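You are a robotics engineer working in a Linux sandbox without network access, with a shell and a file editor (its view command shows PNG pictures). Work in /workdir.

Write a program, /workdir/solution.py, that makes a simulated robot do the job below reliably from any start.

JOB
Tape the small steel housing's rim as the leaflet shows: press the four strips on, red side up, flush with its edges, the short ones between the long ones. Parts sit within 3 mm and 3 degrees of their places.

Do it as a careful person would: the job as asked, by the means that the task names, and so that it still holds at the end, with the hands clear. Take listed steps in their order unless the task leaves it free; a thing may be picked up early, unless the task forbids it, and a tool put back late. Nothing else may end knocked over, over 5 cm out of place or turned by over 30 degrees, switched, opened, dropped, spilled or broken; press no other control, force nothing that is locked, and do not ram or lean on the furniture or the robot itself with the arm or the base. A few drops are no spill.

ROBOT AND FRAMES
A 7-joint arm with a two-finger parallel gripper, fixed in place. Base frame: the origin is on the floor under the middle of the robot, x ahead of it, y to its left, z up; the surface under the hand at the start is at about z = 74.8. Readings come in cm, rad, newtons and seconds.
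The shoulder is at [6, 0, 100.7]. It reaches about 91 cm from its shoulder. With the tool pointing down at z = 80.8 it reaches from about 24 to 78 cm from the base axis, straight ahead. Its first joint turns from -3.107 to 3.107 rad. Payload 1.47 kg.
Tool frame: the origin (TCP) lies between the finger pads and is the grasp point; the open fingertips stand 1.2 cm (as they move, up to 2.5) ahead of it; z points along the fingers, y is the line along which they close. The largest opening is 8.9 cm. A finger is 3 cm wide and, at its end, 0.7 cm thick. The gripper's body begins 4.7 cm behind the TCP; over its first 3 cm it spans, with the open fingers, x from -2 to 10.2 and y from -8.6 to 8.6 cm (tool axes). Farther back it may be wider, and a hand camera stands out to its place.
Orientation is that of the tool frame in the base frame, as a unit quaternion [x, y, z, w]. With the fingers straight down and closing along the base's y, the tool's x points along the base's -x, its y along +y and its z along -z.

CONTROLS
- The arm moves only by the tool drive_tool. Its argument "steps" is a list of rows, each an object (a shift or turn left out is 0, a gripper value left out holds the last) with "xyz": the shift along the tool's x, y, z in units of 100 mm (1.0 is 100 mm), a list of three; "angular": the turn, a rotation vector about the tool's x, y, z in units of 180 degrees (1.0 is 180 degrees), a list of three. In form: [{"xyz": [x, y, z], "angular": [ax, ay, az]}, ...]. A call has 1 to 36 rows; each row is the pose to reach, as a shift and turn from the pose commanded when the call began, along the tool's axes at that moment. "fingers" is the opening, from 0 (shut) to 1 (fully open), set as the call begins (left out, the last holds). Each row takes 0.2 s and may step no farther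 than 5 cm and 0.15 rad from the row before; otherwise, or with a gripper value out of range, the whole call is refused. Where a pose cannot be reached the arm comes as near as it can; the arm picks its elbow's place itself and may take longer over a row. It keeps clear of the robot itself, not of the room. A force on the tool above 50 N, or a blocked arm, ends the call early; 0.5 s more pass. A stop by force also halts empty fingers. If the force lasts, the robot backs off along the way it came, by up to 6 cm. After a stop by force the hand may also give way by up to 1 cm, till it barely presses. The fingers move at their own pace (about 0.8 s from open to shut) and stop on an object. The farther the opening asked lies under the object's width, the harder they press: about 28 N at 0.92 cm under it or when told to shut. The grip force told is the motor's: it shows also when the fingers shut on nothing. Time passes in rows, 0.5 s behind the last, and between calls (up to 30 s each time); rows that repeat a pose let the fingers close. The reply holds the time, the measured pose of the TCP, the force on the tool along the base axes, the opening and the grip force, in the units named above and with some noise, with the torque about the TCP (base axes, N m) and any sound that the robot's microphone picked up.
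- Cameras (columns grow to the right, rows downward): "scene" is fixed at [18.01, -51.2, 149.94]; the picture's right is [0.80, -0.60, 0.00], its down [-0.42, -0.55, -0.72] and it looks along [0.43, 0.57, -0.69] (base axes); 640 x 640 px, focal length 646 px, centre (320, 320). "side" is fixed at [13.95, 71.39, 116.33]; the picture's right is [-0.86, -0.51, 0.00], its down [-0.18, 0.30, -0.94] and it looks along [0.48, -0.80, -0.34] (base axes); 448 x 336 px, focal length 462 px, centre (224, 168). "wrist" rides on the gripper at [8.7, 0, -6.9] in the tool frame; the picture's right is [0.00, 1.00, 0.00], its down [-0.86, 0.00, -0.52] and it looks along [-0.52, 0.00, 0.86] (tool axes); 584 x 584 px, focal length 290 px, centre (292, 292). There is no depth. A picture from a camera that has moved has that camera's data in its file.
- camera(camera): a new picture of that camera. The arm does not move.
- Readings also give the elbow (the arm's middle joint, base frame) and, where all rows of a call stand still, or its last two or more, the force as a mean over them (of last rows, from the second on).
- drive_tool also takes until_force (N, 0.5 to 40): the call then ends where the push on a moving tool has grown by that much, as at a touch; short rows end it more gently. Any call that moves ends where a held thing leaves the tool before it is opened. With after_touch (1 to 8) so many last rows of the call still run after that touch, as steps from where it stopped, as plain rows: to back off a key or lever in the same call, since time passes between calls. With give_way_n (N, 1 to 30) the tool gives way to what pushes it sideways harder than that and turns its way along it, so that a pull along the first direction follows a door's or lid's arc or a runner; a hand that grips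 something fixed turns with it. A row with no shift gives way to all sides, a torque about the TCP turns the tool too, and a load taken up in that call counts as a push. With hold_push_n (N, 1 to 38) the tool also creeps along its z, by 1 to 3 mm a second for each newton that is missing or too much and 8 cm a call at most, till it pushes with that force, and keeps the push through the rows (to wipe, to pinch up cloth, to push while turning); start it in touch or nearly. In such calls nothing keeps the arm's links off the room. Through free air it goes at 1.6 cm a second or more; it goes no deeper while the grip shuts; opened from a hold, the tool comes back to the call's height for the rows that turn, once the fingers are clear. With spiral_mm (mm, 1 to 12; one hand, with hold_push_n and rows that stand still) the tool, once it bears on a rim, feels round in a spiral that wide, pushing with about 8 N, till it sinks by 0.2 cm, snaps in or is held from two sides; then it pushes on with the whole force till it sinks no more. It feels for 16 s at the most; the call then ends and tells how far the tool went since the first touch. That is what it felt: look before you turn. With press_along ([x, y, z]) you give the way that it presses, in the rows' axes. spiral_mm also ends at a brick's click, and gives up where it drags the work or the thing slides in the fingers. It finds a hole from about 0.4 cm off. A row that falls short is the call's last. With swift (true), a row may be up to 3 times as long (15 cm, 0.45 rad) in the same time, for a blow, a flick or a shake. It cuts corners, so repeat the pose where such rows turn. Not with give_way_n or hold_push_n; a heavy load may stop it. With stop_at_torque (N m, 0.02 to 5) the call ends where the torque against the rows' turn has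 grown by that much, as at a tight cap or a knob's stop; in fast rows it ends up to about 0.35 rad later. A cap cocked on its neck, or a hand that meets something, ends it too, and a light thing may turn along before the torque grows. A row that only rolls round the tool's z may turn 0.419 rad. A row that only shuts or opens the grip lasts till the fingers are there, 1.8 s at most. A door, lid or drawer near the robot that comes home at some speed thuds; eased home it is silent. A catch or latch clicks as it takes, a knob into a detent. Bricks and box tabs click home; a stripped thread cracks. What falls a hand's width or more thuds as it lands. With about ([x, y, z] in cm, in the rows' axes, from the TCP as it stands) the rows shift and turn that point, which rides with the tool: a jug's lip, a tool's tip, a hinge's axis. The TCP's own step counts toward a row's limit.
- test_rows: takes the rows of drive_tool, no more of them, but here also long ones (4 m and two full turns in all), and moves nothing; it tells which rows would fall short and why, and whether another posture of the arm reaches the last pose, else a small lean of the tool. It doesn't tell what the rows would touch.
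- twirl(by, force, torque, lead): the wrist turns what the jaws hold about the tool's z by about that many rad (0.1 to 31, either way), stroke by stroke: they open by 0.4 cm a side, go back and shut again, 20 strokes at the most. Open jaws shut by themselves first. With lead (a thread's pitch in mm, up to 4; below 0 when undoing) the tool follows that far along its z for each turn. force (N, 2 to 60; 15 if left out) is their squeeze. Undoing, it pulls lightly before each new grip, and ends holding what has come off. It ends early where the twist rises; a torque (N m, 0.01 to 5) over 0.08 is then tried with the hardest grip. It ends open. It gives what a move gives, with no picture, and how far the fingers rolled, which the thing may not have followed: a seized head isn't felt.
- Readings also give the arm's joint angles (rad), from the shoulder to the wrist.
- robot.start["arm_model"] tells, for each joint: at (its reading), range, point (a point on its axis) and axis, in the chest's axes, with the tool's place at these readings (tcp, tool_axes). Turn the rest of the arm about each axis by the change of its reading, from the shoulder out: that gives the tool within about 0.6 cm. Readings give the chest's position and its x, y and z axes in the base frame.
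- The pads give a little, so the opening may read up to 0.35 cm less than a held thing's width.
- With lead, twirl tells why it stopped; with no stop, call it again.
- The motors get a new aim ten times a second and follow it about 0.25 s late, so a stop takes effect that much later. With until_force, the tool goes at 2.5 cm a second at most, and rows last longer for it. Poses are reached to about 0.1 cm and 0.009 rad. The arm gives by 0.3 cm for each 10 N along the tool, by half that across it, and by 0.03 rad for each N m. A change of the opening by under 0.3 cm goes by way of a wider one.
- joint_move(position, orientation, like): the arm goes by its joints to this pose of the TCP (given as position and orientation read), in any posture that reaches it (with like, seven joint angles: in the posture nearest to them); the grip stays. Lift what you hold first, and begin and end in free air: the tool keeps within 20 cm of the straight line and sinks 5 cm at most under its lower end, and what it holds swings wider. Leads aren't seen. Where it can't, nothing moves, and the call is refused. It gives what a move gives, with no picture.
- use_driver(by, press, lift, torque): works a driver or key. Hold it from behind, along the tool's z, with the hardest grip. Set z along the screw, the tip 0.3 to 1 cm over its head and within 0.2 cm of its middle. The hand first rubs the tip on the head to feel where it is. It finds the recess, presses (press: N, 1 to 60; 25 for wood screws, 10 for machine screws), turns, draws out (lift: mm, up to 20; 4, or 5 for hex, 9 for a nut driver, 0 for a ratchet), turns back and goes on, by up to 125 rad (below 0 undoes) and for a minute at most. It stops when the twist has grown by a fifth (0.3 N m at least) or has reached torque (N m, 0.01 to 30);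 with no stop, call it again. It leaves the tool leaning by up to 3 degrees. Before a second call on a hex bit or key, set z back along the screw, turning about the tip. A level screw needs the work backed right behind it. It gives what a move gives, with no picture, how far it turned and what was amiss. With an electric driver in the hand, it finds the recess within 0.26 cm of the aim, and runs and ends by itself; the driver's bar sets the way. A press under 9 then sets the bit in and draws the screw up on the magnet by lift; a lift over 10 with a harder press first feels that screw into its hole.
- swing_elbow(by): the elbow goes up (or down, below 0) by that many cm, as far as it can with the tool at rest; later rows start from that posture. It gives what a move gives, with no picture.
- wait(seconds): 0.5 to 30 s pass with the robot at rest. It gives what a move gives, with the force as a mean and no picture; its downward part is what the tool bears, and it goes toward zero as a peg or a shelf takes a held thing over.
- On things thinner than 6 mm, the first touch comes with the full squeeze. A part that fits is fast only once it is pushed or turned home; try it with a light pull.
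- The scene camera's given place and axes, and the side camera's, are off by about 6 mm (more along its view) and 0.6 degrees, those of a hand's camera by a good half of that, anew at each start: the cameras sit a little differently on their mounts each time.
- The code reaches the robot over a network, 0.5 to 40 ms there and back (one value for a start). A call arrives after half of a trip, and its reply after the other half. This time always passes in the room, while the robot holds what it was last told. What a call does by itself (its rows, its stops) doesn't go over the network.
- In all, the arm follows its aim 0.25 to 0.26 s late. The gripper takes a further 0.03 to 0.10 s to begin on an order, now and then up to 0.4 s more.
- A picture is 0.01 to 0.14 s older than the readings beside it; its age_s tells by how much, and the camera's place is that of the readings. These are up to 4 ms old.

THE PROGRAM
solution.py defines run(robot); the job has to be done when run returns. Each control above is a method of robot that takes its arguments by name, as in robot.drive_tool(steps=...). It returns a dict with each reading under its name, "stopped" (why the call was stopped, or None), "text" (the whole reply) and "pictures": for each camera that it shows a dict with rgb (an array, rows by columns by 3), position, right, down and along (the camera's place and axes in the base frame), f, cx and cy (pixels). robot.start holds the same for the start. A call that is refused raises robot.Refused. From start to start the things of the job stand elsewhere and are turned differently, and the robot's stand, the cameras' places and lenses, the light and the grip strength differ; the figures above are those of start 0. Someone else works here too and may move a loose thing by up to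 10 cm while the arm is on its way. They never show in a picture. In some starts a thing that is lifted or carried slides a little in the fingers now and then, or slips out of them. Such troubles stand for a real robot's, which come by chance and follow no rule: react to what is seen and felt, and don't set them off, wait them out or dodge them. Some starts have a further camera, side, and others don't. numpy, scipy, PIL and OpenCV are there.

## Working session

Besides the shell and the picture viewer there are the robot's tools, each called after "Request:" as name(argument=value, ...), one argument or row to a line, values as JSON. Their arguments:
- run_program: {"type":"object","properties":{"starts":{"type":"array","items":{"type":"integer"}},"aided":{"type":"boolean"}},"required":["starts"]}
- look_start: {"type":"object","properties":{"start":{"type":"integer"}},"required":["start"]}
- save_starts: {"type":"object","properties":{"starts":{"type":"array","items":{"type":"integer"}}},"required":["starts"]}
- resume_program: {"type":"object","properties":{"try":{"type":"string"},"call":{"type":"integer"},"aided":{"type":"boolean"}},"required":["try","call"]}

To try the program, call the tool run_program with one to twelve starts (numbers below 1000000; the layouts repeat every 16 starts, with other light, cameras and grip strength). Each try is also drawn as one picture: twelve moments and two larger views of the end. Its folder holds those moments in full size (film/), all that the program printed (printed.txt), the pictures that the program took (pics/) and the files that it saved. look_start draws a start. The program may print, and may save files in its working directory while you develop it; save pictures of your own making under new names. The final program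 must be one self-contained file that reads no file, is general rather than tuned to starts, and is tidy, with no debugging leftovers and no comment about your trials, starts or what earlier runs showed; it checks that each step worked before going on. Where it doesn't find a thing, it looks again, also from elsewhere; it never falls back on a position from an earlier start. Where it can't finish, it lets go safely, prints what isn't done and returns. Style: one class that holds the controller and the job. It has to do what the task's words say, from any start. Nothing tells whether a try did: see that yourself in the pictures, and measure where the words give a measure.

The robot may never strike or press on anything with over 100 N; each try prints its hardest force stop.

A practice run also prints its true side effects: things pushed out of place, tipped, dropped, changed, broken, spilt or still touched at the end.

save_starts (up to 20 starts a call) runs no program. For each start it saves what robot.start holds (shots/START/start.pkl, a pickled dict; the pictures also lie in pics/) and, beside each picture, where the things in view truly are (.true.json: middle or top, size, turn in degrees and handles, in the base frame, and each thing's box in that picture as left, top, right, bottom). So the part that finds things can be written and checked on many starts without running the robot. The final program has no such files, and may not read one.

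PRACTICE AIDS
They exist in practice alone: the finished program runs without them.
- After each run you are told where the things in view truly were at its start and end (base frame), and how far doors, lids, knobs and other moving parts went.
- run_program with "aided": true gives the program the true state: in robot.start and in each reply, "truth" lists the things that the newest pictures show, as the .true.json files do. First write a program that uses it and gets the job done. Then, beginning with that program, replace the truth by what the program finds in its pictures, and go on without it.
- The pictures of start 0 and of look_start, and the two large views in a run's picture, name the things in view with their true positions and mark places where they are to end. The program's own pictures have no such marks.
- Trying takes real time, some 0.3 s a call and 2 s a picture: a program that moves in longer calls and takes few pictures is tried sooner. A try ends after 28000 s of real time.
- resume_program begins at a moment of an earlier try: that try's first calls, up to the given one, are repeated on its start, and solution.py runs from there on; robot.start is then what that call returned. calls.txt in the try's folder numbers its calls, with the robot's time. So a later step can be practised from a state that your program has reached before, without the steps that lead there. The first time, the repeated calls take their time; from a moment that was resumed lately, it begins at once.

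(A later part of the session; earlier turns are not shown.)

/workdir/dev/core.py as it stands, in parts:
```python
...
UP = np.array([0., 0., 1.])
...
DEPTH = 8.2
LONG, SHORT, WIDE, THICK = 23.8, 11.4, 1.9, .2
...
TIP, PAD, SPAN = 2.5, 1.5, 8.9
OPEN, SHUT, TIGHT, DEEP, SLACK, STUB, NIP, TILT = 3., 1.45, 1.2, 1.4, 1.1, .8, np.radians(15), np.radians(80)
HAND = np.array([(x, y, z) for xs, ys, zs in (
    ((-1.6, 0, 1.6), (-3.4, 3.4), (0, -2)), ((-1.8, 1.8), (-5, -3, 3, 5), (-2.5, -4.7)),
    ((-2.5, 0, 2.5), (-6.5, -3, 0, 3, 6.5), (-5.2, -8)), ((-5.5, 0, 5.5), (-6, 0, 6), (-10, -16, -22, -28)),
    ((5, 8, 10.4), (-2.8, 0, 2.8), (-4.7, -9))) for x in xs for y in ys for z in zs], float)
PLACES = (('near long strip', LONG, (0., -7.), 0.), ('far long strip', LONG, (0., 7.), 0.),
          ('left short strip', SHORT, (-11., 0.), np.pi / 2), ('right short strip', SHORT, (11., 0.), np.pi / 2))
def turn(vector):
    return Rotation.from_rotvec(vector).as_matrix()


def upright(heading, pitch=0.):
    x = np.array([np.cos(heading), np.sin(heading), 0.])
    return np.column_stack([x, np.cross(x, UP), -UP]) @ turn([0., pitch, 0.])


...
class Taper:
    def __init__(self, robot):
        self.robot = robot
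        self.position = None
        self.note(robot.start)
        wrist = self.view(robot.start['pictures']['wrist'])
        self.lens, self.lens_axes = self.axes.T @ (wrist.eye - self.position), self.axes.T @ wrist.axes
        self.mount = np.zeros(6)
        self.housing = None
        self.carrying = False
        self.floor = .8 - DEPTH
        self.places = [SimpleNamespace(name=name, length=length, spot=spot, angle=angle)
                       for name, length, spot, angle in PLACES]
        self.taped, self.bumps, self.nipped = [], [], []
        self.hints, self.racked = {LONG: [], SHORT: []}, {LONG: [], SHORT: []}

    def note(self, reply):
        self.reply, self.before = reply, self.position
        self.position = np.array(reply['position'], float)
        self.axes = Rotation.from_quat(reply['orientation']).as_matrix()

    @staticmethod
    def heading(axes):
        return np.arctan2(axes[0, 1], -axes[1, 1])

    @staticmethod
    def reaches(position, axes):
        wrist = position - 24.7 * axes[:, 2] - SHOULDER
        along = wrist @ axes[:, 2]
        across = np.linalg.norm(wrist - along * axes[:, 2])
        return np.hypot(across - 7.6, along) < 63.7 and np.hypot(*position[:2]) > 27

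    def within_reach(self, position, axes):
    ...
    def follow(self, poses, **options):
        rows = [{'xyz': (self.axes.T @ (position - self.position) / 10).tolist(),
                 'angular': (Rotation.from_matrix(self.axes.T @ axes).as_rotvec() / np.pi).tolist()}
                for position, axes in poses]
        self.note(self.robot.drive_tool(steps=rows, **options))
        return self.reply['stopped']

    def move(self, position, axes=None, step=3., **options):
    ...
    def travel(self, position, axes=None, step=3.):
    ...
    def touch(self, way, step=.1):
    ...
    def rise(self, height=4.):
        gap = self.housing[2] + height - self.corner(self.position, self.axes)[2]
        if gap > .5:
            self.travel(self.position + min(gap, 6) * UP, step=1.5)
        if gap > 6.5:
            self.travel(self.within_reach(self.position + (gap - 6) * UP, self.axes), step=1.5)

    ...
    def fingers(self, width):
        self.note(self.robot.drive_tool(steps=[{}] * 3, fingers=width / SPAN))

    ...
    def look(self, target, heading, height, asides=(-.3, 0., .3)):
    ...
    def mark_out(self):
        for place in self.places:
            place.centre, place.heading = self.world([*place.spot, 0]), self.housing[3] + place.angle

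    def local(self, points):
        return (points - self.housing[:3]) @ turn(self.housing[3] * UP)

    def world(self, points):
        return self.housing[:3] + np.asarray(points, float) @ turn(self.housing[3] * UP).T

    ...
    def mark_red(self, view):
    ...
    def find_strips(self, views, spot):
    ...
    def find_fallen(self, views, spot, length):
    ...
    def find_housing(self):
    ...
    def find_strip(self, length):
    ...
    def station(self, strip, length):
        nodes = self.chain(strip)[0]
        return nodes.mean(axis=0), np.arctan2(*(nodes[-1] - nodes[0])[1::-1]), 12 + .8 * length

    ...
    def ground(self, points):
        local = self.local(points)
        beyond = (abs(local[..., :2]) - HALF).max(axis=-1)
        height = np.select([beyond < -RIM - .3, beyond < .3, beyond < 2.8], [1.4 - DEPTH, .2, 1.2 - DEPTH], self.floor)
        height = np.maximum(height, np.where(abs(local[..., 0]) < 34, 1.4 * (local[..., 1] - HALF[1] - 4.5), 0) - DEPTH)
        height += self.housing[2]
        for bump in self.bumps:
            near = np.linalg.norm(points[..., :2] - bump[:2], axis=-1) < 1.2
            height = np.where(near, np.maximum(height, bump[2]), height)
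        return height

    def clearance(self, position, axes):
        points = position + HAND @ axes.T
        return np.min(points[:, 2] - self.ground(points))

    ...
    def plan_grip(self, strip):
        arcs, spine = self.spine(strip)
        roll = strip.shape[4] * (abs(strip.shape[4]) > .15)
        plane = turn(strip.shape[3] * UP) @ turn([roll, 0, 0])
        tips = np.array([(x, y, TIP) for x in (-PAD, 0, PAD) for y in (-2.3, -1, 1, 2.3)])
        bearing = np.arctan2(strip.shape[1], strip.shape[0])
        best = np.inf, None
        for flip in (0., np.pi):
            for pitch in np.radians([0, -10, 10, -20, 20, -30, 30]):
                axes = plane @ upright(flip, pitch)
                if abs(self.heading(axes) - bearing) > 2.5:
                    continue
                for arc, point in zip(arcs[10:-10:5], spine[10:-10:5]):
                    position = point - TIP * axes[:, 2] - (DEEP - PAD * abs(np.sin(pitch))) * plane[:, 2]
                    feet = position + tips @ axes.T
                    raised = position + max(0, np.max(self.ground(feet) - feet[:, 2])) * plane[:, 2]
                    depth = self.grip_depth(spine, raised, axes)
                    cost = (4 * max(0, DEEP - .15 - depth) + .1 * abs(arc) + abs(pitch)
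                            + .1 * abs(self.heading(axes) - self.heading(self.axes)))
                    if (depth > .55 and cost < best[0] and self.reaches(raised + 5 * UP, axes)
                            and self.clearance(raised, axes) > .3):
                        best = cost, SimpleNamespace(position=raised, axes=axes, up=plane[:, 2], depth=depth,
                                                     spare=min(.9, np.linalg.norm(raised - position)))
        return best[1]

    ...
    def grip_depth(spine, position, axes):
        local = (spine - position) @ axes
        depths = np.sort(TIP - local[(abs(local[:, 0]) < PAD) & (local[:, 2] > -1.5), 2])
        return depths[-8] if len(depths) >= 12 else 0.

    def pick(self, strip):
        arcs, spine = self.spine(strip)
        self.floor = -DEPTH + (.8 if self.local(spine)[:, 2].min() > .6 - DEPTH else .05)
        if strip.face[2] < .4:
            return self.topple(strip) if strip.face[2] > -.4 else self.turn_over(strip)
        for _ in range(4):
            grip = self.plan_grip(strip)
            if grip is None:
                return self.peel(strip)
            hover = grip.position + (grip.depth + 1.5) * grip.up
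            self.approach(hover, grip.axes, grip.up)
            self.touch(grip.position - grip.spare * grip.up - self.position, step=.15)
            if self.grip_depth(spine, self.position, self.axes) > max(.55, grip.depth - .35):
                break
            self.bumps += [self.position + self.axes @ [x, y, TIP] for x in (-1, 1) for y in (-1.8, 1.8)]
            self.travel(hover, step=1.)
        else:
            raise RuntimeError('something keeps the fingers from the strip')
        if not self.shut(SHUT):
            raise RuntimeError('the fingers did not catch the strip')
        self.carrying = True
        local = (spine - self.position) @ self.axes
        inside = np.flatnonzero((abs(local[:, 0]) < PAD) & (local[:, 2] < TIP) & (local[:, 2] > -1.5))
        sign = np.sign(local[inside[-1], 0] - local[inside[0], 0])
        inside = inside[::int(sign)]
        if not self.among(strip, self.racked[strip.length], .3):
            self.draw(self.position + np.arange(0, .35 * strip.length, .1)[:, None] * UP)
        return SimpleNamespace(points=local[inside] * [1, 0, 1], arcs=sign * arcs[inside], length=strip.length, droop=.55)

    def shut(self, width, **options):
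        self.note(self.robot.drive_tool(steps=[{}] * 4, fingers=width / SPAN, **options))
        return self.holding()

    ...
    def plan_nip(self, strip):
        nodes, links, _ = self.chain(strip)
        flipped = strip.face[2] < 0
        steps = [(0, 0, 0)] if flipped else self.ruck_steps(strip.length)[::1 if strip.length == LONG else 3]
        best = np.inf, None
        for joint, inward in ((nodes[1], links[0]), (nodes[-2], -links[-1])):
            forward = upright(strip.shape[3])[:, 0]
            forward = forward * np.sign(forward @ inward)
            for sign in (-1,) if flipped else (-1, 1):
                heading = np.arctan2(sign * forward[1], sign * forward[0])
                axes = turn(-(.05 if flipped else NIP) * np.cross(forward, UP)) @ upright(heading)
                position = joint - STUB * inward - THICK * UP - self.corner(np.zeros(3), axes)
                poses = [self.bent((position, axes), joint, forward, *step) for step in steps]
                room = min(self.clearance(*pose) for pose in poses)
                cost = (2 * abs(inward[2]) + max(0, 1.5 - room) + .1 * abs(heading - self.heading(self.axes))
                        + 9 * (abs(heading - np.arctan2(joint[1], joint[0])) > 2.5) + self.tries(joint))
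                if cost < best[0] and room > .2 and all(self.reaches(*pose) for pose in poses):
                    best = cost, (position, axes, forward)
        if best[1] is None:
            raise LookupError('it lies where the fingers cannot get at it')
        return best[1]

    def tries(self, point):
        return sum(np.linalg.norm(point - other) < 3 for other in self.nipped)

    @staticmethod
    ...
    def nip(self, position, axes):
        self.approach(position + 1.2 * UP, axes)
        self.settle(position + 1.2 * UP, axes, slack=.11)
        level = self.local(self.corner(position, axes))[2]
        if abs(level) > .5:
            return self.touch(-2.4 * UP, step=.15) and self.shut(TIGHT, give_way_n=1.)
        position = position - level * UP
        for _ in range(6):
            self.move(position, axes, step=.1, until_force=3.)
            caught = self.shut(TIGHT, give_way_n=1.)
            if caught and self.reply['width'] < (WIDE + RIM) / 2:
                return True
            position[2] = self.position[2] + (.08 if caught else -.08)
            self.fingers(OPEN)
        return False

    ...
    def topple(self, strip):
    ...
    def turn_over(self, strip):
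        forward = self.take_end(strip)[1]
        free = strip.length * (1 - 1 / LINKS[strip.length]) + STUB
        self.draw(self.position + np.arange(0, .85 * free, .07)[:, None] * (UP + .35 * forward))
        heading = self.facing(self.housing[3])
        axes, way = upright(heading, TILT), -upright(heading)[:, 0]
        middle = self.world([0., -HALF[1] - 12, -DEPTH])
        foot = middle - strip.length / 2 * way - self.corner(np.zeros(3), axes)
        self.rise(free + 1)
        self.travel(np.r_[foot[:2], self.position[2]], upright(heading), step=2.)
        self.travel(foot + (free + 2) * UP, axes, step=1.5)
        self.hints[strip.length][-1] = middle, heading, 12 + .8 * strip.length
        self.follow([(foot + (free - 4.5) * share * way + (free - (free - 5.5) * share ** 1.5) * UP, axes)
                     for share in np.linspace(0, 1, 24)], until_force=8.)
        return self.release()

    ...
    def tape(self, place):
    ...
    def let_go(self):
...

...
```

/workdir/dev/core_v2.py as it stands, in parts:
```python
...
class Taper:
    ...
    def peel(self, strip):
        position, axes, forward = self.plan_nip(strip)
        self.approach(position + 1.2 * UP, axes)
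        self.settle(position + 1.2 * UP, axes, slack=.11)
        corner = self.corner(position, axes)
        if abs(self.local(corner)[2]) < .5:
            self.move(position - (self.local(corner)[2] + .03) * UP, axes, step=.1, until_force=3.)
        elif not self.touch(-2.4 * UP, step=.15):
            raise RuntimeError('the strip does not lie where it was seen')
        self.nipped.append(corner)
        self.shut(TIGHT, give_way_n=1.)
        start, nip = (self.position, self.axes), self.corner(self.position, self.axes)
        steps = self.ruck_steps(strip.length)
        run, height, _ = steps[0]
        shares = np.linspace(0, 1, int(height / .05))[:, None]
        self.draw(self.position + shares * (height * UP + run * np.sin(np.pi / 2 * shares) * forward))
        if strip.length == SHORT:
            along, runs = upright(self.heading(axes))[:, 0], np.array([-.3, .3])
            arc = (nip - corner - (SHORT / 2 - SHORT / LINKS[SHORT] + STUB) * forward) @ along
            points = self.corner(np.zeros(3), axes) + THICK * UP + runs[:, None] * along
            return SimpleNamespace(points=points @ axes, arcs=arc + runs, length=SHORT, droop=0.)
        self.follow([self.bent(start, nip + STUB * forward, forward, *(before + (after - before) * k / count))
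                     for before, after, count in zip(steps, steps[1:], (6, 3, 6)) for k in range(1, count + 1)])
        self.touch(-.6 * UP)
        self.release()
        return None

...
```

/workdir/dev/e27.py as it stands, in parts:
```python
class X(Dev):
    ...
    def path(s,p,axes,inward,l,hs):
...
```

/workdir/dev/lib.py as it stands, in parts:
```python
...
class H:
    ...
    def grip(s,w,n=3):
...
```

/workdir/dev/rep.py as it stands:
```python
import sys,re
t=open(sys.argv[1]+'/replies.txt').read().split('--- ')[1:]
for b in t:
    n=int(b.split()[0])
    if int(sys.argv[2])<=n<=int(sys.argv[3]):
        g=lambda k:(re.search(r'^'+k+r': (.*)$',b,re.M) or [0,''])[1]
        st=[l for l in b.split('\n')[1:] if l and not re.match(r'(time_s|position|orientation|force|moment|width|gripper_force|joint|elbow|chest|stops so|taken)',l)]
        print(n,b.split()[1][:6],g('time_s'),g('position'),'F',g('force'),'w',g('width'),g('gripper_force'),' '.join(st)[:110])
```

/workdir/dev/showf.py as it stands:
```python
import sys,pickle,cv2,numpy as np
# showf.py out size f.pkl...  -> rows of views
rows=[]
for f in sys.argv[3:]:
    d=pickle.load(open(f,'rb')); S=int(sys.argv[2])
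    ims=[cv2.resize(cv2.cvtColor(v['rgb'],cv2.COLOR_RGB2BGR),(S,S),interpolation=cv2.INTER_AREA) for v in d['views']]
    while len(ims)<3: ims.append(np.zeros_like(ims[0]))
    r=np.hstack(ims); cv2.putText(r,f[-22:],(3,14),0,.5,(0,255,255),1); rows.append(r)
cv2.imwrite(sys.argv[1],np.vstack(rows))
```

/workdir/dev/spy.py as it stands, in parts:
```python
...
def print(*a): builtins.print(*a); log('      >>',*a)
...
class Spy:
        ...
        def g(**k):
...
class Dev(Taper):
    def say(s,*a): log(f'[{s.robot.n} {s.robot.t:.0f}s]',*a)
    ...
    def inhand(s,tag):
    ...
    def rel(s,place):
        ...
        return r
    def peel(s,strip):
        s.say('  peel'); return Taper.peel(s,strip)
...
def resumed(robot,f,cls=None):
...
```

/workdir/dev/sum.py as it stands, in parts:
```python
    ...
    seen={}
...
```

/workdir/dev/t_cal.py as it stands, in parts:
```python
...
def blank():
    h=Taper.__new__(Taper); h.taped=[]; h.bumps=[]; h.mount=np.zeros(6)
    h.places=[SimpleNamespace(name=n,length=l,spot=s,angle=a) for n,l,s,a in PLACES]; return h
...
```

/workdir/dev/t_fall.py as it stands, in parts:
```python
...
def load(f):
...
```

```bash
cd /workdir && cat runs/061_start7/log.txt | cut -c1-200; ls runs/061_start7/pics/*side.png
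```

```text
[8 138s] find at [ -0. -20.  -8.] []
[8 138s] strip [  1.53 -20.26  -8.14] [91. -1.  0.  0. -0.  0.  1.]
[13 150s]   nip True 1.85 [  5.83 -20.23  -8.16] [0.5, 0.3, -0.2]
   !! 15 163.8 stopped in row 29: the held thing left the tool; the commanded pose is [37.11, -15.26, 81.01]
[15 164s] the strip slipped out of the fingers
[15 164s] DROP at [  5.58 -20.21  -1.17] holding False
[16 164s]      short [  0.62 -20.22  -8.08] 91.0 180 [74.0, 74.2]
[26 174s] find at [  1.53 -20.26  -8.13] []
[26 174s] strip [  0.6  -20.21  -8.15] [91. -1. -1.  0.  0.  0.  0.]
[31 190s]   nip True 1.88 [ -3.6  -20.17  -8.14] [-0.1, 0.5, 0.0]
[42 224s]   hand arc rel [-0.15  1.84 -3.6 ] 77.0 95 [-9.3  2.1] 1.88 16.5
[46 227s]   hand arc rel [-0.07  1.4  -3.42] 88.0 107 [-8.92  2.08] 1.88 16.1
[50 229s]   hand arc rel [-0.03  4.12 -2.92] -89.0 68 [-7.82  2.08] 1.88 16.9
[54 231s]   hand arc rel [ 0.02  4.79 -2.17] -89.0 56 [-6.47  2.03] 1.88 16.4
[58 233s]   hand arc rel [ 0.04  5.35 -1.41] -90.0 43 [-4.81  2.09] 1.88 16.5
[62 237s]   hand end rel [-0.01  3.13 -7.84] -90.0 0 [-7.94 -7.74] 2.99 0.1
runs/061_start7/pics/136_side.png
runs/061_start7/pics/140_side.png
runs/061_start7/pics/144_side.png
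runs/061_start7/pics/148_side.png
runs/061_start7/pics/152_side.png
runs/061_start7/pics/159_side.png
```

```bash
cd /workdir && sed -i 's/(free - (free - 5.5) \* share \*\* 1.5)/(free - (free - 5.5) * share ** 2)/' dev/core.py && cat > dev/x1.py <<'E'

def run(robot):
    h=resumed(robot,'050_start7/f_051.pkl'); h.fingers(OPEN)
    V=h.look(h.spot,h.heading(h.axes),34.)
    for v in V: h.mark_red(v)
    S=h.find_fallen(V,h.spot,LONG)
    if not S: return
    s=S[0]; h.say(s.shape,s.face)
    h.hints[LONG].append(h.station(s,LONG))
    h.pick(s); h.inhand('after topple')
E
cat dev/core.py dev/spy.py dev/x1.py > solution.py
```

```text
(no output)
```

Request:
resume_program(
  try="050_start7",
  call=45,
  aided=true,
)

```text
start 7: the program ran to its end; ended at 80 s after 7 calls; force stops 0; side effects: none; picture: runs/062_start7/film.png
truly, at the start (base frame, cm): long foam tape strip middle [58.9, 20.1, 77.7], turned -90.0 degrees; long foam tape strip middle [64.9, 18.5, 77.7], turned -90.0 degrees; short foam tape strip middle [58.8, -32.5, 78.1], turned -91.0 degrees; short foam tape strip middle [64.8, -32.9, 78.1], turned -88.0 degrees; small steel housing middle [57.3, -9.7, 78.7], turned -90.0 degrees; taping leaflet middle [89.0, -17.2, 87.3], turned -93.0 degrees
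truly, at the end (base frame, cm): long foam tape strip middle [42.6, 23.2, 74.2], turned -85.0 degrees; long foam tape strip middle [64.9, 18.5, 77.7], turned -90.0 degrees; short foam tape strip middle [58.8, -32.5, 78.1], turned -91.0 degrees; short foam tape strip middle [64.8, -32.9, 78.1], turned -88.0 degrees; small steel housing middle [57.3, -9.7, 78.7], turned -90.0 degrees
```

```bash
cd /workdir && cat runs/062_start7/log.txt | cut -c1-200
```

```text
cat: runs/062_start7/log.txt: No such file or directory
```

```bash
cd /workdir && cat > dev/x5.py <<'E'

def run(robot):
    h=Dev(Spy(robot)); h.fingers(OPEN); h.find_housing(); h.mark_out()
    rng=np.random.default_rng(int(abs(h.mount[0])*1e5))
    for L,u in ((LONG,-22),(SHORT,14)):
        try:
            h.pick(h.find_strip(L)); h.rise(9)
            hd=h.heading(h.axes); h.travel(h.world([u,-19,12]),upright(hd))
            roll=rng.uniform(1.3,1.5)
            A=min((upright(hd)@turn([s*roll,0,0]) for s in (-1,1)),key=lambda A:A[0,2])
            h.travel(h.world([u,-19,6]),A); h.travel(h.world([u,-19,2.5]),A)
            h.carrying=False; h.fingers(4.)
            h.follow([(h.position-A[:,2]*k*4.5,A) for k in (1,1,1)])
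            h.travel(h.position+12*UP); h.travel(h.position,upright(hd)); h.fingers(OPEN)
            h.carrying=True; h.let_go()
        except RuntimeError as e:
            h.say('setup',e); h.let_go()
    for place in h.places:
        try: h.tape(place)
        except LookupError as trouble:
            print(f'not done: the {place.name}, because {trouble}'); h.let_go()
    h.look(h.housing[:3],0,26,[0.])
    for p in h.taped: h.say('END',p.name,h.rel(p))
E
python - <<'E'
s=open('/workdir/dev/spy.py').read()
s=s.replace("    def peel(s,strip):","""    def topple(s,strip):
        s.say('  nip: topple',strip.face); Taper.topple(s,strip); s.inhand('toppled')
    def turn_over(s,strip):
        s.say('  nip: turn over',strip.face); Taper.turn_over(s,strip); s.inhand('turned')
    def peel(s,strip):""")
open('/workdir/dev/spy.py','w').write(s)
E
cat dev/core.py dev/spy.py dev/x5.py > solution.py
```

```text
(no output)
```

Request:
run_program(
  starts=[3,6,10,13],
  aided=true,
)

```text
start 3: the program crashed; ended at 1252 s after 751 calls; force stops 1, the hardest at 50 N; side effects: none; picture: runs/063_start3/film.png
truly, at the start (base frame, cm): long foam tape strip middle [63.9, 20.1, 77.7], turned -90.0 degrees; long foam tape strip middle [69.9, 18.5, 77.7], turned -90.0 degrees; short foam tape strip middle [63.8, -32.5, 78.1], turned -91.0 degrees; short foam tape strip middle [69.8, -32.9, 78.1], turned -89.0 degrees; small steel housing middle [62.3, -9.7, 78.7], turned -90.0 degrees
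truly, at the end (base frame, cm): long foam tape strip middle [69.4, -9.6, 82.3], turned 90.0 degrees; long foam tape strip middle [55.4, -9.8, 82.3], turned -90.0 degrees; short foam tape strip middle [40.2, -23.0, 74.2], turned -117.0 degrees; short foam tape strip middle [69.8, -32.9, 78.1], turned -89.0 degrees; tape roll middle [93.8, -52.0, 77.0], turned -40.0 degrees; tape roll middle [93.8, -51.7, 75.0], turned -90.0 degrees; small steel housing middle [62.4, -9.6, 78.7], turned -90.0 degrees; taping leaflet middle [87.4, 0.0, 87.3], turned -86.0 degrees
d not catch the strip; trying again
right short strip: the fingers did not catch the strip; trying again
right short strip: the fingers did not catch the strip; trying again
right short strip: the fingers did not catch the strip; trying again
right short strip: the fingers did not catch the strip; trying again
right short strip: the fingers did not catch the strip; trying again
right short strip: the fingers did not catch the strip; trying again
Traceback (most recent call last):
  File "solution.py", line 1113, in run
    try: h.tape(place)
         ~~~~~~^^^^^^^
  File "solution.py", line 978, in tape
    self.lay(place)
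    ~~~~~~~~^^^^^^^
  File "solution.py", line 959, in lay
    hold = self.pick(self.find_strip(place.length))
  File "solution.py", line 1055, in pick
    h=Taper.pick(s,strip)
  File "solution.py", line 701, in pick
    return self.peel(strip)
           ~~~~~~~~~^^^^^^^
  File "solution.py", line 1084, in peel
    s.say('  peel'); return Taper.peel(s,strip)
                            ~~~~~~~~~~^^^^^^^^^
  File "solution.py", line 806, in peel
    axes, forward = self.take_end(strip)
                    ~~~~~~~~~~~~~^^^^^^^
  File "solution.py", line 800, in take_end
    if not self.nip(position, axes):
           ~~~~~~~~^^^^^^^^^^^^^^^^
  File "solution.py", line 783, in nip
    self.settle(position + 1.2 * UP, axes, slack=.11)
    ~~~~~~~~~~~^^^^^^^^^^^^^^^^^^^^^^^^^^^^^^^^^^^^^^
  File "solution.py", line 1059, in settle
    n=s.robot.n; Taper.settle(s,p,R,slack)
                 ~~~~~~~~~~~~^^^^^^^^^^^^^
  File "solution.py", line 122, in settle
    self.travel(position, axes)
    ~~~~~~~~~~~^^^^^^^^^^^^^^^^
  File "solution.py", line 105, in travel
    stopped = self.move(position, axes, step)
  File "solution.py", line 98, in move
    stopped = self.follow(poses + poses[-1:], **options)
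  File "solution.py", line 1062, in follow
    return Taper.follow(s,poses,**k)
           ~~~~~~~~~~~~^^^^^^^^^^^^^
  File "solution.py", line 86, in follow
    self.note(self.robot.drive_tool(steps=rows, **options))
              ~~~~~~~~~~~~~~~~~~~~~^^^^^^^^^^^^^^^^^^^^^^^
  File "solution.py", line 1029, in g
    if s.n>LIMIT: raise SystemError('dev limit')
                  ^^^^^^^^^^^^^^^^^^^^^^^^^^^^^^
SystemError: dev limit

start 6: the program ran to its end; ended at 842 s after 496 calls; force stops 0; side effects: none; picture: runs/063_start6/film.png
truly, at the start (base frame, cm): long foam tape strip middle [58.9, 20.1, 77.7], turned -90.0 degrees; long foam tape strip middle [64.9, 18.5, 77.7], turned -90.0 degrees; short foam tape strip middle [58.8, -32.5, 78.1], turned -91.0 degrees; short foam tape strip middle [64.8, -32.9, 78.1], turned -89.0 degrees; small steel housing middle [57.3, -9.7, 78.7], turned -90.0 degrees
truly, at the end (base frame, cm): long foam tape strip middle [64.4, -9.7, 82.3], turned 90.0 degrees; long foam tape strip middle [50.3, -9.6, 82.3], turned -89.0 degrees; short foam tape strip middle [57.5, -20.6, 82.3], turned 0.0 degrees; short foam tape strip middle [57.3, 1.4, 82.3], turned -180.0 degrees; small steel housing middle [57.4, -9.7, 78.7], turned -90.0 degrees; taping leaflet middle [84.1, 0.8, 87.3], turned -84.0 degrees
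far long strip: the fingers did not catch the strip; trying again

start 10: the program ran to its end; ended at 1208 s after 719 calls; force stops 0; side effects: none; picture: runs/063_start10/film.png
truly, at the start (base frame, cm): long foam tape strip middle [63.9, 30.1, 77.7], turned -90.0 degrees; long foam tape strip middle [69.9, 28.5, 77.7], turned -90.0 degrees; short foam tape strip middle [63.8, -22.5, 78.1], turned -91.0 degrees; short foam tape strip middle [69.8, -22.9, 78.1], turned -89.0 degrees
truly, at the end (base frame, cm): long foam tape strip middle [69.3, 0.2, 82.3], turned -91.0 degrees; long foam tape strip middle [55.3, 0.2, 82.3], turned -90.0 degrees; short foam tape strip middle [62.4, 11.3, 82.3], turned 180.0 degrees; short foam tape strip middle [62.3, -10.7, 82.3], turned 0.0 degrees; small steel housing middle [62.3, 0.3, 78.7], turned -90.0 degrees; taping leaflet middle [89.2, 2.5, 87.3], turned -103.0 degrees
far long strip: the strip slipped out of the fingers; trying again
far long strip: the strip slipped out of the fingers; trying again
far long strip: the strip slipped out of the fingers; trying again
left short strip: the strip slipped out of the fingers; trying again
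right short strip: the fingers did not catch the strip; trying again
right short strip: the fingers did not catch the strip; trying again
right short strip: the fingers did not catch the strip; trying again
right short strip: the fingers did not catch the strip; trying again
right short strip: the fingers did not catch the strip; trying again
right short strip: the fingers did not catch the strip; trying again
right short strip: the fingers did not catch the strip; trying again
right short strip: the fingers did not catch the strip; trying again
right short strip: the fingers did not catch the strip; trying again

start 13: the program ran to its end; ended at 743 s after 472 calls; force stops 1, the hardest at 50 N; side effects: none; picture: runs/063_start13/film.png
truly, at the start (base frame, cm): long foam tape strip middle [58.9, 30.1, 77.7], turned -90.0 degrees; long foam tape strip middle [64.9, 28.5, 77.7], turned -90.0 degrees; short foam tape strip middle [58.8, -22.5, 78.1], turned -91.0 degrees; short foam tape strip middle [64.8, -22.9, 78.1], turned -88.0 degrees; small steel housing middle [57.3, 0.3, 78.7], turned -90.0 degrees
truly, at the end (base frame, cm): long foam tape strip middle [50.4, 0.3, 82.3], turned -90.0 degrees; long foam tape strip middle [64.4, 0.2, 82.3], turned -90.0 degrees; short foam tape strip middle [57.2, -10.8, 82.3], turned 0.0 degrees; short foam tape strip middle [57.4, 11.3, 82.3], turned 180.0 degrees; small steel housing middle [57.4, 0.2, 78.7], turned -90.0 degrees; taping leaflet middle [85.5, 7.8, 87.3], turned -99.0 degrees
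far long strip: it does not lie flat; pressing again
```

```bash
cd /workdir && python dev/sum.py runs/063_start*; grep -h -e toppled -e turned runs/063_start*/log.txt
```

```text
== runs/063_start10 [27 49s] housing [62.32  0.3  82.19] -90.06 [0.23 0.24 0.27]
!! reach 45 [45.71, 22.28, 85.18]
[48 90s] DROP at [-21.83 -16.7 15. ] holding False
[49 90s] long [-23.98 -19.14 -7.79] -89.0 10 [74.0, 74.8]
!! reach 69 [45.4, -13.92, 84.9]
[72 136s] DROP at [ 14.08 -16.76 14.73] holding False
[73 136s] short [ 13.83 -22.6 -8.09] -102.0 0 [74.0, 74.2]
[194 314s] nip True 1.87 [-33.08 -19.56 -8.15] [-0.1, 0.3, 0.8]
[223 401s] DROP at [-23.74 -19.33 12.15] holding False
[224 401s] long [-23.81 -19.4 -8.09] -89.0 0 [74.0, 74.2]
[238 422s] nip True 1.87 [-14.57 -19.21 -8.18] [0.1, -0.2, 0.5]
[262 485s] nip True 1.89 [-33.12 -19.6 -8.16] [-0.2, -0.3, 0.6]
[265 508s] DROP at [-32.55 -19.65 -0.05] holding False
[266 508s] long [-23.81 -19.4 -8.09] -89.0 0 [74.0, 74.3]
[287 536s] nip True 1.88 [-14.6 -19.24 -8.17] [-0.1, 2.7, -0.5]
[290 557s] DROP at [-15.09 -19.11 -0.57] holding False
[291 557s] long [-23.81 -19.4 -8.09] -89.0 0 [74.0, 74.3]
[312 585s] nip True 1.88 [-14.57 -19.25 -8.17] [-0.6, 0.6, -0.1]
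[412 771s] DROP at [ -7.49 -16.03 5.21] holding False
[413 771s] long [ 0.19 -7.02 0.11] -90.0 0 [82.2, 82.4]
[413 771s] short [ 0.1 -16.02 -8.09] -151.0 1 [74.0, 74.3]
[428 793s] nip True 1.89 [ 9.83 -21.81 -8.16] [0.9, -0.7, 0.6]
[517 926s] nip False 1.22 [ -1.89 -12.35 -7.33] [-0.1, 0.4, 0.4]
>> right short: the fingers did not catch the; trying again
[533 948s] nip False 1.19 [ -2.05 -12.27 -7.31] [0.5, 0.1, -0.4]
>> right short: the fingers did not catch the; trying again
[549 969s] nip False 1.21 [ -1.97 -12.27 -7.34] [0.3, 0.5, -0.8]
>> right short: the fingers did not catch the; trying again
[565 990s] nip False 1.18 [ -1.95 -12.36 -7.33] [0.2, 0.0, -0.6]
>> right short: the fingers did not catch the; trying again
[581 1012s] nip False 1.22 [ -1.91 -12.3 -7.31] [-0.1, 0.3, 0.8]
>> right short: the fingers did not catch the; trying again
[597 1033s] nip False 1.2 [ -2.07 -12.41 -7.34] [-0.5, -0.3, -0.3]
>> right short: the fingers did not catch the; trying again
[613 1054s] nip False 1.16 [ -2. -12.29 -7.3 ] [0.9, 0.5, -0.1]
>> right short: the fingers did not catch the; trying again
[629 1075s] nip False 1.17 [ -1.92 -12.24 -7.32] [-0.4, -1.1, -0.7]
>> right short: the fingers did not catch the; trying again
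[646 1096s] nip False 1.17 [ -2.02 -12.33 -7.34] [-0.1, -0.4, 0.2]
>> right short: the fingers did not catch the; trying again
[662 1123s] nip True 1.87 [ 2.08 -19.76 -8.16] [0.6, -0.8, 0.7]
   near long true [-0.  , -0.14] -90.0 [82.2, 82.4] | seen 0.17[-0.04 -0.13]y0.3 0.16[-0.03 -0.12]y0.3
   far long true [ 0.  , -0.06] -91.0 [82.2, 82.4] | seen 0.08[ 0.03 -0.04]y-0.1 0.08[ 0.05 -0.03]y-0.1
   left short true [0.03, 0.  ] 180.0 [82.2, 82.4] | seen 0.09[ 0.07 -0.05]y0.1 0.09[ 0.07 -0.04]y0.2
   right short true [ 0.07, -0.  ] 0.0 [82.2, 82.4] | seen 0.12[ 0.12 -0.02]y0.1 0.11[0.1 0.02]y0.2
   [719 1208s] 
== runs/063_start13  48s] housing [57.32  0.32 82.18] -90.08 [-0.06  0.08  0.05]
[49 90s] DROP at [-22.06 -14.52 14.9 ] holding False
[50 90s] long [-21.86 -16.95 -8.08] -83.0 0 [74.0, 74.2]
!! 68 124.0 stopped in row 3: the force on the tool passed its limit at 50 N (the [38.32, -13.89, 84.9]
[73 134s] DROP at [ 14.28 -14.42 15.12] holding False
[74 134s] short [ 10.16 -29.5 -8.08] 166.0 180 [74.0, 74.2]
[96 166s] nip True 1.91 [-31.28 -18.15 -8.15] [0.5, 0.4, 0.5]
>> far long: it does not lie flat; pressing again
[386 588s] nip: turn over [-0. 0.01 -1. ]
[391 598s] nip True 1.89 [ 11.25 -25.27 -8.15] [0.4, 0.3, 1.6]
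[416 662s] nip True 1.89 [ 7.26 -20.22 -8.16] [2.1, 1.8, 0.4]
   near long true [-0.  ,  0.07] -90.0 [82.2, 82.4] | seen 0.12[0.04 0.11]y-0.1 0.11[0.04 0.09]y-0.1
   far long true [0.  , 0.03] -90.0 [82.2, 82.4] | seen 0.04[0.01 0.04]y0.1 0.04[0.01 0.03]y0.1 0.04[0.01 0.03]y0.1
   left short true [-0.05,  0.1 ] 180.0 [82.2, 82.4] | seen 0.05[-0.01 0.04]y-0.1 0.05[-0. 0.04]y-0.1
   right short true [-0.15, -0.  ] 0.0 [82.2, 82.4] | seen 0.12[-0.11 -0.04]y0.2 0.14[-0.12 -0.04]y0.2
   [472 743s] E
== runs/063_start3  48s] housing [62.32 -9.69 82.19] -89.98 [-0.1   0.16  0.25]
!! reach 45 [46.82, 12.42, 85.31]
[48 88s] DROP at [-21.86 -15.55 15.26] holding False
[49 88s] long [-24.9 -23.21 -8.09] -107.0 180 [74.0, 74.2]
!! 67 122.0 stopped in row 3: the force on the tool passed its limit at 50 N (the [43.13, -23.84, 84.7]
!! reach 69 [43.45, -23.75, 84.84]
[72 130s] DROP at [ 14.2 -18.86 14.76] holding False
[73 130s] short [ 13.3 -22.03 -7.99] -117.0 8 [74.0, 74.5]
[196 295s] nip: turn over [-0.03 0.01 -1. ]
[202 308s] nip True 1.88 [-33.66 -20.57 -8.15] [-0.1, 0.9, 1.2]
[237 416s] nip True 1.88 [ -9.57 -19.97 -8.18] [-1.1, -0.4, 0.5]
>> left short: the fingers did not catch the; trying again
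>> left short: the fingers did not catch the; trying again
>> left short: the fingers did not catch the; trying again
>> left short: the fingers did not catch the; trying again
>> left short: the fingers did not catch the; trying again
>> left short: the fingers did not catch the; trying again
>> left short: the fingers did not catch the; trying again
>> left short: the fingers did not catch the; trying again
>> left short: the fingers did not catch the; trying again
>> left short: the fingers did not catch the; trying again
>> left short: the fingers did not catch the; trying again
>> left short: the fingers did not catch the; trying again
>> left short: the fingers did not catch the; trying again
>> left short: the fingers did not catch the; trying again
>> left short: the fingers did not catch the; trying again
>> left short: the fingers did not catch the; trying again
>> not done: the left short, because too many attempts failed
>> right short: the fingers did not catch the; trying again
>> right short: the fingers did not catch the; trying again
>> right short: the fingers did not catch the; trying again
>> right short: the fingers did not catch the; trying again
>> right short: the fingers did not catch the; trying again
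>> right short: the fingers did not catch the; trying again
>> right short: the fingers did not catch the; trying again
>> right short: the fingers did not catch the; trying again
>> right short: the fingers did not catch the; trying again
>> right short: the fingers did not catch the; trying again
>> right short: the fingers did not catch the; trying again
   [748 1246s] 
== runs/063_start6  50s] housing [57.32 -9.69 82.2 ] -90.01 [-0.19 -0.09  0.51]
[48 90s] DROP at [-22.15 -14.67 15.23] holding False
[49 90s] long [-22.79 -14.33 -8.1 ] -101.0 180 [74.0, 74.2]
[72 133s] DROP at [ 14.09 -14.66 15.01] holding False
[73 133s] short [ 13.61 -19.22 -8. ] -109.0 5 [74.0, 74.4]
[155 243s] nip: turn over [-0.14 0.03 -0.99]
[161 259s] nip True 1.86 [-31.93 -12.38 -8.16] [0.5, 0.9, -0.3]
[192 360s] nip False 1.16 [ 9.4 -19.94 -7.88] [-0.1, 0.0, -0.1]
>> far long: the fingers did not catch the; trying again
[208 383s] nip True 1.9 [ -9.43 -20.32 -8.12] [1.1, 0.1, 0.0]
[234 447s] nip True 1.89 [ -8.02 -20.24 -8.08] [-0.2, 1.1, -1.1]
[439 761s] nip True 1.87 [ 17.32 -20.82 -8.18] [-0.5, -0.1, -0.2]
   near long true [-0.1 ,  0.07] -89.0 [82.2, 82.4] | seen 0.21[-0.09 0.01]y0.6 0.22[-0.08 0.01]y0.6
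   far long true [0.  , 0.03] 90.0 [82.2, 82.4] | seen 0.11[-0.02 -0.09]y-0.2 0.06[-0.01 0.02]y-0.2
   left short true [-0.15,  0.1 ] -180.0 [82.2, 82.4] | seen 0.14[-0.13 0.04]y0.1 0.15[-0.13 0.07]y0.1
   right short true [0.15, 0.1 ] 0.0 [82.2, 82.4] | seen 0.1[0.09 0.02]y0.2 0.12[0.09 0.04]y0.3
   [496 842s] E
[404 644s]   hand turned rel [ 0.16 -4.92 -7.94] -96.0 0 [-8.04 -7.84] 3.02 0.1
[219 388s]   hand turned rel [-2.05 -6.55 -7.58] -117.0 8 [-7.78 -7.28] 2.98 0.0
[178 339s]   hand turned rel [ 0.64 -6.57 -7.57] -109.0 5 [-7.77 -7.27] 2.96 0.0
```

```bash
cd /workdir && sed -n '/INSPECT far long/,$p' runs/063_start3/log.txt | cut -c1-170 | sed -n 2,14p; grep -n "find at\|strip \[" runs/063_start3/log.txt | tail -4 | cut -c1-170; n=$(ls runs/063_start3/f_3*.pkl | tail -1); echo $n; python dev/showf.py /tmp/a.png 584 $n; k=$(echo $n | sed 's/.*f_//;s/.pkl//'); python dev/rep.py runs/063_start3 $k $((k+12))
```

```text
[348 611s] INSPECT far long strip [0.03 0.06] H [62.45 -9.62] -89.91 seen [-0.    0.02] yaw -0.0 top 0.26 m 1.0 true (array([ 0.  , -0.01]), 90.0, [82.2, 82.4], [62.4, -9
[354 617s] find at [22.82  1.31 -3.99] [(11.4, 1.0, 1.0)]
[354 617s] strip [23.25  7.3  -3.97] [91. -1.  2. -0. -1.  1. -0.]
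[372 655s]   peel
      >> left short strip: the fingers did not catch the strip; trying again
[387 676s] find at [23.25  7.3  -3.97] [(11.4, 1.0, 1.0)]
[387 676s] strip [23.32  7.32 -4.1 ] [92.  2. -3.  1. -1.  1.  2.]
[387 676s]   peel
      >> left short strip: the fingers did not catch the strip; trying again
[401 697s] find at [23.32  7.32 -4.08] [(11.4, 1.0, 1.0)]
[401 697s] strip [23.29  7.33 -4.09] [92.  2. -1.  0. -1.  0.  2.]
[401 697s]   peel
      >> left short strip: the fingers did not catch the strip; trying again
154:[734 1224s] find at [23.3   7.32 -4.06] [(11.4, 1.0, 1.0)]
155:[734 1224s] strip [23.28  7.31 -3.98] [92.  2.  0.  0. -1.  2. -2.]
158:[748 1246s] find at [23.28  7.31 -3.98] [(11.4, 1.0, 1.0)]
159:[748 1246s] strip [23.28  7.31 -4.07] [92.  2. -2.  1. -1.  0.  2.]
runs/063_start3/f_387.pkl
387 camera   F  w   
388 drive_ 679.0 [69.14, -37.73, 87.89] F [-0.8, -0.5, -0.4] w 3.0 0.0 
389 drive_ 680.5 [70.1, -37.85, 81.91] F [-0.6, -1.0, 0.4] w 3.0 0.1 
390 drive_ 681.4 [69.87, -37.93, 82.03] F [-0.5, 0.6, -0.4] w 3.0 0.1 
391 drive_ 685.6 [69.92, -37.93, 79.63] F [-0.1, -1.1, -0.1] w 3.0 0.0 
392 drive_ 686.7 [69.91, -37.93, 79.64] F [-0.1, -0.5, -0.6] w 3.39 0.0 mean force: [0.08, 0.04, -0.23]
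393 drive_ 688.2 [69.95, -37.92, 82.59] F [-0.8, -0.2, -0.7] w 3.39 0.1 
394 drive_ 689.3 [69.95, -37.92, 82.59] F [0.3, 0.2, 0.4] w 3.0 0.1 mean force: [-0.01, 0.01, -0.04]
395 drive_ 691.0 [70.03, -37.93, 88.7] F [0.3, 0.7, -0.1] w 3.0 0.0 
396 drive_ 692.5 [63.3, -28.77, 92.3] F [0.2, 0.7, 0.3] w 3.0 0.1 
397 camera   F  w   
398 drive_ 694.5 [72.38, -32.99, 93.41] F [-0.4, 0.2, 0.6] w 3.0 0.0 
399 camera   F  w   
```

View /tmp/a.png

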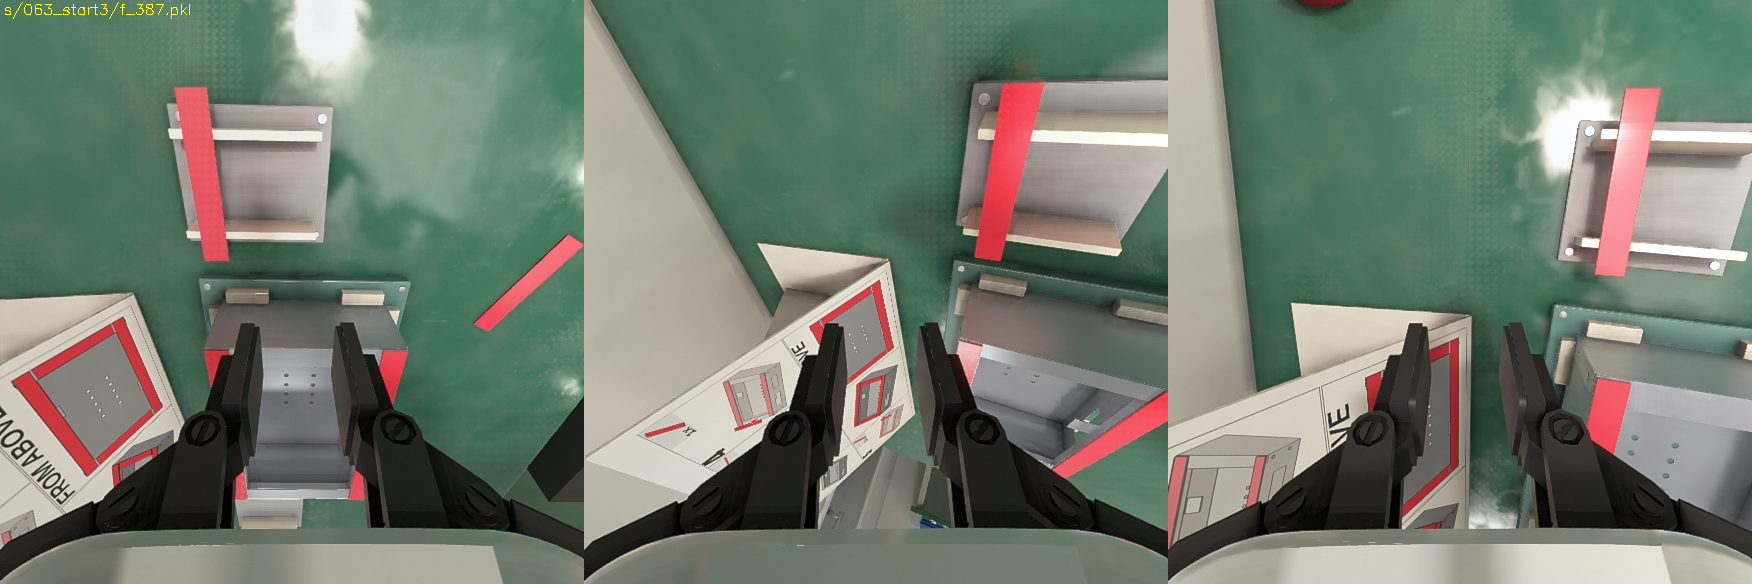

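```bash
cd /workdir && python dev/rep.py runs/063_start3 354 373 | cut -c1-150; cat > /tmp/t.py <<'E'
import sys; sys.path.insert(0,'dev')
from t_fall import *
d,h,V=load('runs/063_start3/f_354.pkl'); h.position,h.axes=V[-1].tool; h.floor=-DEPTH+.8
s=h.find_strips(V,d['spot'])[0]; print(h.housing,s.shape); g=h.plan_grip(s); print(g, h.local(g.position))
E
python /tmp/t.py
```

```text
354 camera   F  w   
355 drive_ 619.7 [69.24, -30.32, 87.58] F [0.1, 0.3, 0.6] w 3.01 0.1 
356 drive_ 621.0 [69.6, -30.67, 82.13] F [0.8, -0.7, 0.2] w 3.01 0.1 
357 drive_ 624.5 [69.73, -30.51, 80.51] F [-0.4, 0.3, 1.6] w 3.01 0.1 stopped in row 15: the force on the tool changed by as much as was asked; the co
358 drive_ 625.4 [69.8, -30.58, 80.48] F [-1.5, 0.7, 0.9] w 3.01 0.0 stopped in row 2: the force on the tool changed by as much as was asked; the comm
359 drive_ 626.5 [69.72, -30.51, 82.33] F [0.1, 0.4, 0.4] w 3.01 0.0 
360 drive_ 628.4 [69.63, -30.52, 88.3] F [-0.3, -0.9, -0.3] w 3.01 0.2 
361 drive_ 629.5 [69.09, -33.82, 87.99] F [0.1, -0.2, 0.1] w 3.01 0.2 
362 drive_ 630.8 [69.8, -34.13, 82.24] F [0.3, 0.3, 0.1] w 3.01 0.0 
363 drive_ 634.6 [69.94, -34.11, 80.22] F [0.5, 0.3, 0.9] w 3.01 0.3 stopped in row 16: the force on the tool changed by as much as was asked; the com
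364 drive_ 635.8 [69.97, -34.1, 80.22] F [0.3, 1.0, 0.8] w 3.01 0.0 stopped in row 3: the force on the tool changed by as much as was asked; the comma
365 drive_ 637.1 [69.71, -34.25, 82.38] F [0.2, -0.7, -0.3] w 3.01 0.1 
366 drive_ 638.9 [69.83, -34.2, 88.21] F [0.4, 0.4, -0.7] w 3.01 0.2 
367 drive_ 639.8 [69.22, -33.88, 88.71] F [-0.1, -0.4, -0.3] w 3.01 0.0 
368 drive_ 647.1 [69.61, -28.28, 88.26] F [-0.4, -0.4, 0.3] w 3.01 0.0 
369 drive_ 648.4 [69.6, -28.18, 82.34] F [0.5, -0.6, -0.7] w 3.01 0.0 
370 drive_ 652.1 [69.79, -28.29, 80.52] F [-0.4, 0.6, -0.1] w 3.01 0.2 stopped in row 16: the force on the tool changed by as much as was asked; the c
371 drive_ 653.7 [69.77, -28.3, 80.52] F [0.2, 1.2, 0.0] w 3.01 0.0 stopped in row 5: the force on the tool changed by as much as was asked; the comma
372 drive_ 654.8 [69.64, -28.28, 82.41] F [-0.7, 0.8, -0.2] w 3.01 0.1 
373 drive_ 656.6 [69.57, -28.34, 88.43] F [-0.5, 1.2, 0.2] w 3.01 0.2 
[62.45 -9.62 82.19 -1.57] [ 69.78 -32.87  78.22   1.6   -0.02   0.04  -0.    -0.01   0.02  -0.01]
namespace(position=array([ 69.72, -30.57,  79.33]), axes=array([[-0.03,  1.  ,  0.  ],
       [ 1.  ,  0.03,  0.  ],
       [ 0.  ,  0.  , -1.  ]]), up=array([0., 0., 1.]), depth=np.float64(1.4145189693987703), spare=np.float64(0.0)) [20.95  7.24 -2.86]
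```

```bash
cd /workdir && grep -h -B1 "picked" runs/05[0]_start*/log.txt | grep -A1 "strip \[2[23].* [67]\." | grep picked | cut -c1-120; cat >> /tmp/t.py <<'E'
arcs,spine=h.spine(s)
for pitch in np.radians([0,-10,10,-20,20]):
    axes=turn(s.shape[3]*UP)@upright(0,pitch)
    for k in (35,45,57,67):
        p=spine[k]-TIP*axes[:,2]-(DEEP-PAD*abs(np.sin(pitch)))*UP
        print(np.degrees(pitch).round(),arcs[k].round(1),h.reaches(p+5*UP,axes),h.reaches(p,axes),h.clearance(p,axes).round(2),h.grip_depth(spine,p,axes).round(2))
E
python /tmp/t.py | tail -20
```

```text
[296 450s] picked arcs [-1.5  1.5] depth [1.29 0.78] head -89.0 1.89 16.5
[242 343s] picked arcs [-1.3  1.6] depth [1.42 1.46] head -88.0 1.86 12.6
[248 347s] picked arcs [-1.2  1.7] depth [1.34 1.38] head -89.0 1.86 16.3
[246 336s] picked arcs [-1.3  1.6] depth [1.31 1.35] head -88.0 1.88 10.9
[241 337s] picked arcs [-1.2  1.7] depth [1.29 1.32] head -89.0 1.88 17.3
[246 342s] picked arcs [-1.6  1.3] depth [1.54 1.06] head -88.0 1.9 13.7
[241 335s] picked arcs [-1.7  1.3] depth [1.43 0.95] head -88.0 1.86 11.2
[244 342s] picked arcs [-1.3  1.6] depth [1.28 1.3 ] head -88.0 1.87 8.5
[240 331s] picked arcs [-1.1  1.8] depth [1.36 1.39] head -88.0 1.88 11.2
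[291 395s] picked arcs [-1.3  1.6] depth [1.29 1.32] head -89.0 1.89 10.9
[240 332s] picked arcs [-1.2  1.7] depth [1.26 1.28] head -88.0 1.89 11.3
[253 356s] picked arcs [-0.7  2.4] depth [1.52 0.46] head -89.0 1.85 10.9
0.0 -2.2 False False 4.55 1.4
0.0 -1.2 False False 4.55 1.4
0.0 -0.0 False False 4.53 1.41
0.0 1.0 False False 1.62 1.41
-10.0 -2.2 True True 4.49 1.29
-10.0 -1.2 True True 4.23 1.29
-10.0 -0.0 True True -0.02 1.29
-10.0 1.0 True True -0.03 1.31
10.0 -2.2 False False 4.49 1.3
10.0 -1.2 False False 4.49 1.3
10.0 -0.0 False False 4.48 1.31
10.0 1.0 False False 4.47 1.31
-20.0 -2.2 True True 2.21 1.24
-20.0 -1.2 True True -1.83 1.23
-20.0 -0.0 True True -1.84 1.23
-20.0 1.0 True True -1.86 1.26
20.0 -2.2 False False 4.36 1.25
20.0 -1.2 False False 4.36 1.25
20.0 -0.0 False False 4.35 1.26
20.0 1.0 False False 4.34 1.26
```

```bash
cd /workdir && python - <<'E'
s=open('dev/core.py').read()
def rep(a,b):
    global s
    assert s.count(a)==1,(s.count(a),a)
    s=s.replace(a,b)
rep("""        height += self.housing[2]
        for bump in self.bumps:
            near = np.linalg.norm(points[..., :2] - bump[:2], axis=-1) < 1.2
            height = np.where(near, np.maximum(height, bump[2]), height)
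        return height
""","""        return height + self.housing[2]
""")
rep("self.taped, self.bumps, self.nipped = [], [], []","self.taped, self.blocked, self.nipped = [], [], []")
rep("""        tips = np.array([(x, y, TIP) for x in (-PAD, 0, PAD) for y in (-2.3, -1, 1, 2.3)])
""","")
rep("feet = position + tips @ axes.T\n                    raised = position + max(0, np.max(self.ground(feet) - feet[:, 2])) * plane[:, 2]",
    "raised = position + max(0, -self.clearance(position, axes, TIPS)) * plane[:, 2]")
rep("""                    cost = (4 * max(0, DEEP - .15 - depth) + .1 * abs(arc) + abs(pitch)
                            + .1 * abs(self.heading(axes) - self.heading(self.axes)))
""","""                    cost = (4 * max(0, DEEP - .15 - depth) + 2.5 * abs(arc) / strip.length + abs(pitch)
                            + .03 * abs(self.heading(axes) - self.heading(self.axes)) + self.tries(point, self.blocked, 1.2))
""")
rep("up=plane[:, 2], depth=depth,","up=plane[:, 2], depth=depth, point=point,")
rep("""    def clearance(self, position, axes):
        points = position + HAND @ axes.T
""","""    def clearance(self, position, axes, part=HAND):
        points = position + part @ axes.T
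""")
rep("PLACES = ((","TIPS = np.array([(x, y, TIP) for x in (-PAD, 0, PAD) for y in (-2.3, -1, 1, 2.3)])\nPLACES = ((")
rep("""            self.bumps += [self.position + self.axes @ [x, y, TIP] for x in (-1, 1) for y in (-1.8, 1.8)]
            self.travel(hover, step=1.)
        else:
            raise RuntimeError('something keeps the fingers from the strip')
""","""            self.blocked.append(grip.point)
            self.travel(hover, step=1.)
        else:
            return self.peel(strip)
""")
rep("""    def tries(self, point):
        return sum(np.linalg.norm(point - other) < 3 for other in self.nipped)
""","""    @staticmethod
    def tries(point, others, distance):
        return sum(np.linalg.norm(point - other) < distance for other in others)
""")
rep("""                        + 9 * (abs(heading - np.arctan2(joint[1], joint[0])) > 2.5) + self.tries(joint))
""","""                        + 6 * (abs(heading - np.arctan2(joint[1], joint[0])) > 2.5) + 3 * self.tries(joint, self.nipped, 3.)
                        + 6 * (self.clearance(position, axes, TIPS) < -.5))
""")
rep("""            return self.touch(-2.4 * UP, step=.15) and self.shut(TIGHT, give_way_n=1.)
""","""            if not self.touch(-2.4 * UP, step=.15):
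                self.move(position - .3 * UP, axes)
            return self.shut(TIGHT, give_way_n=1.)
""")
open('dev/core.py','w').write(s)
E
sed -i 's/h.bumps=\[\]/h.blocked=[]; h.nipped=[]/' dev/t_cal.py; python /tmp/t.py | head -5
```

```text
[62.45 -9.62 82.19 -1.57] [ 69.78 -32.87  78.22   1.6   -0.02   0.04  -0.    -0.01   0.02  -0.01]
namespace(position=array([ 69.78, -32.63,  79.55]), axes=array([[ 0.03, -1.  ,  0.  ],
       [-0.98, -0.03, -0.17],
       [ 0.17,  0.  , -0.98]]), up=array([0., 0., 1.]), depth=np.float64(1.2851993194662836), point=array([ 69.79, -33.07,  78.23]), spare=np.float64(0.0)) [23.02  7.29 -2.64]
0.0 -2.2 False False 4.55 1.4
```

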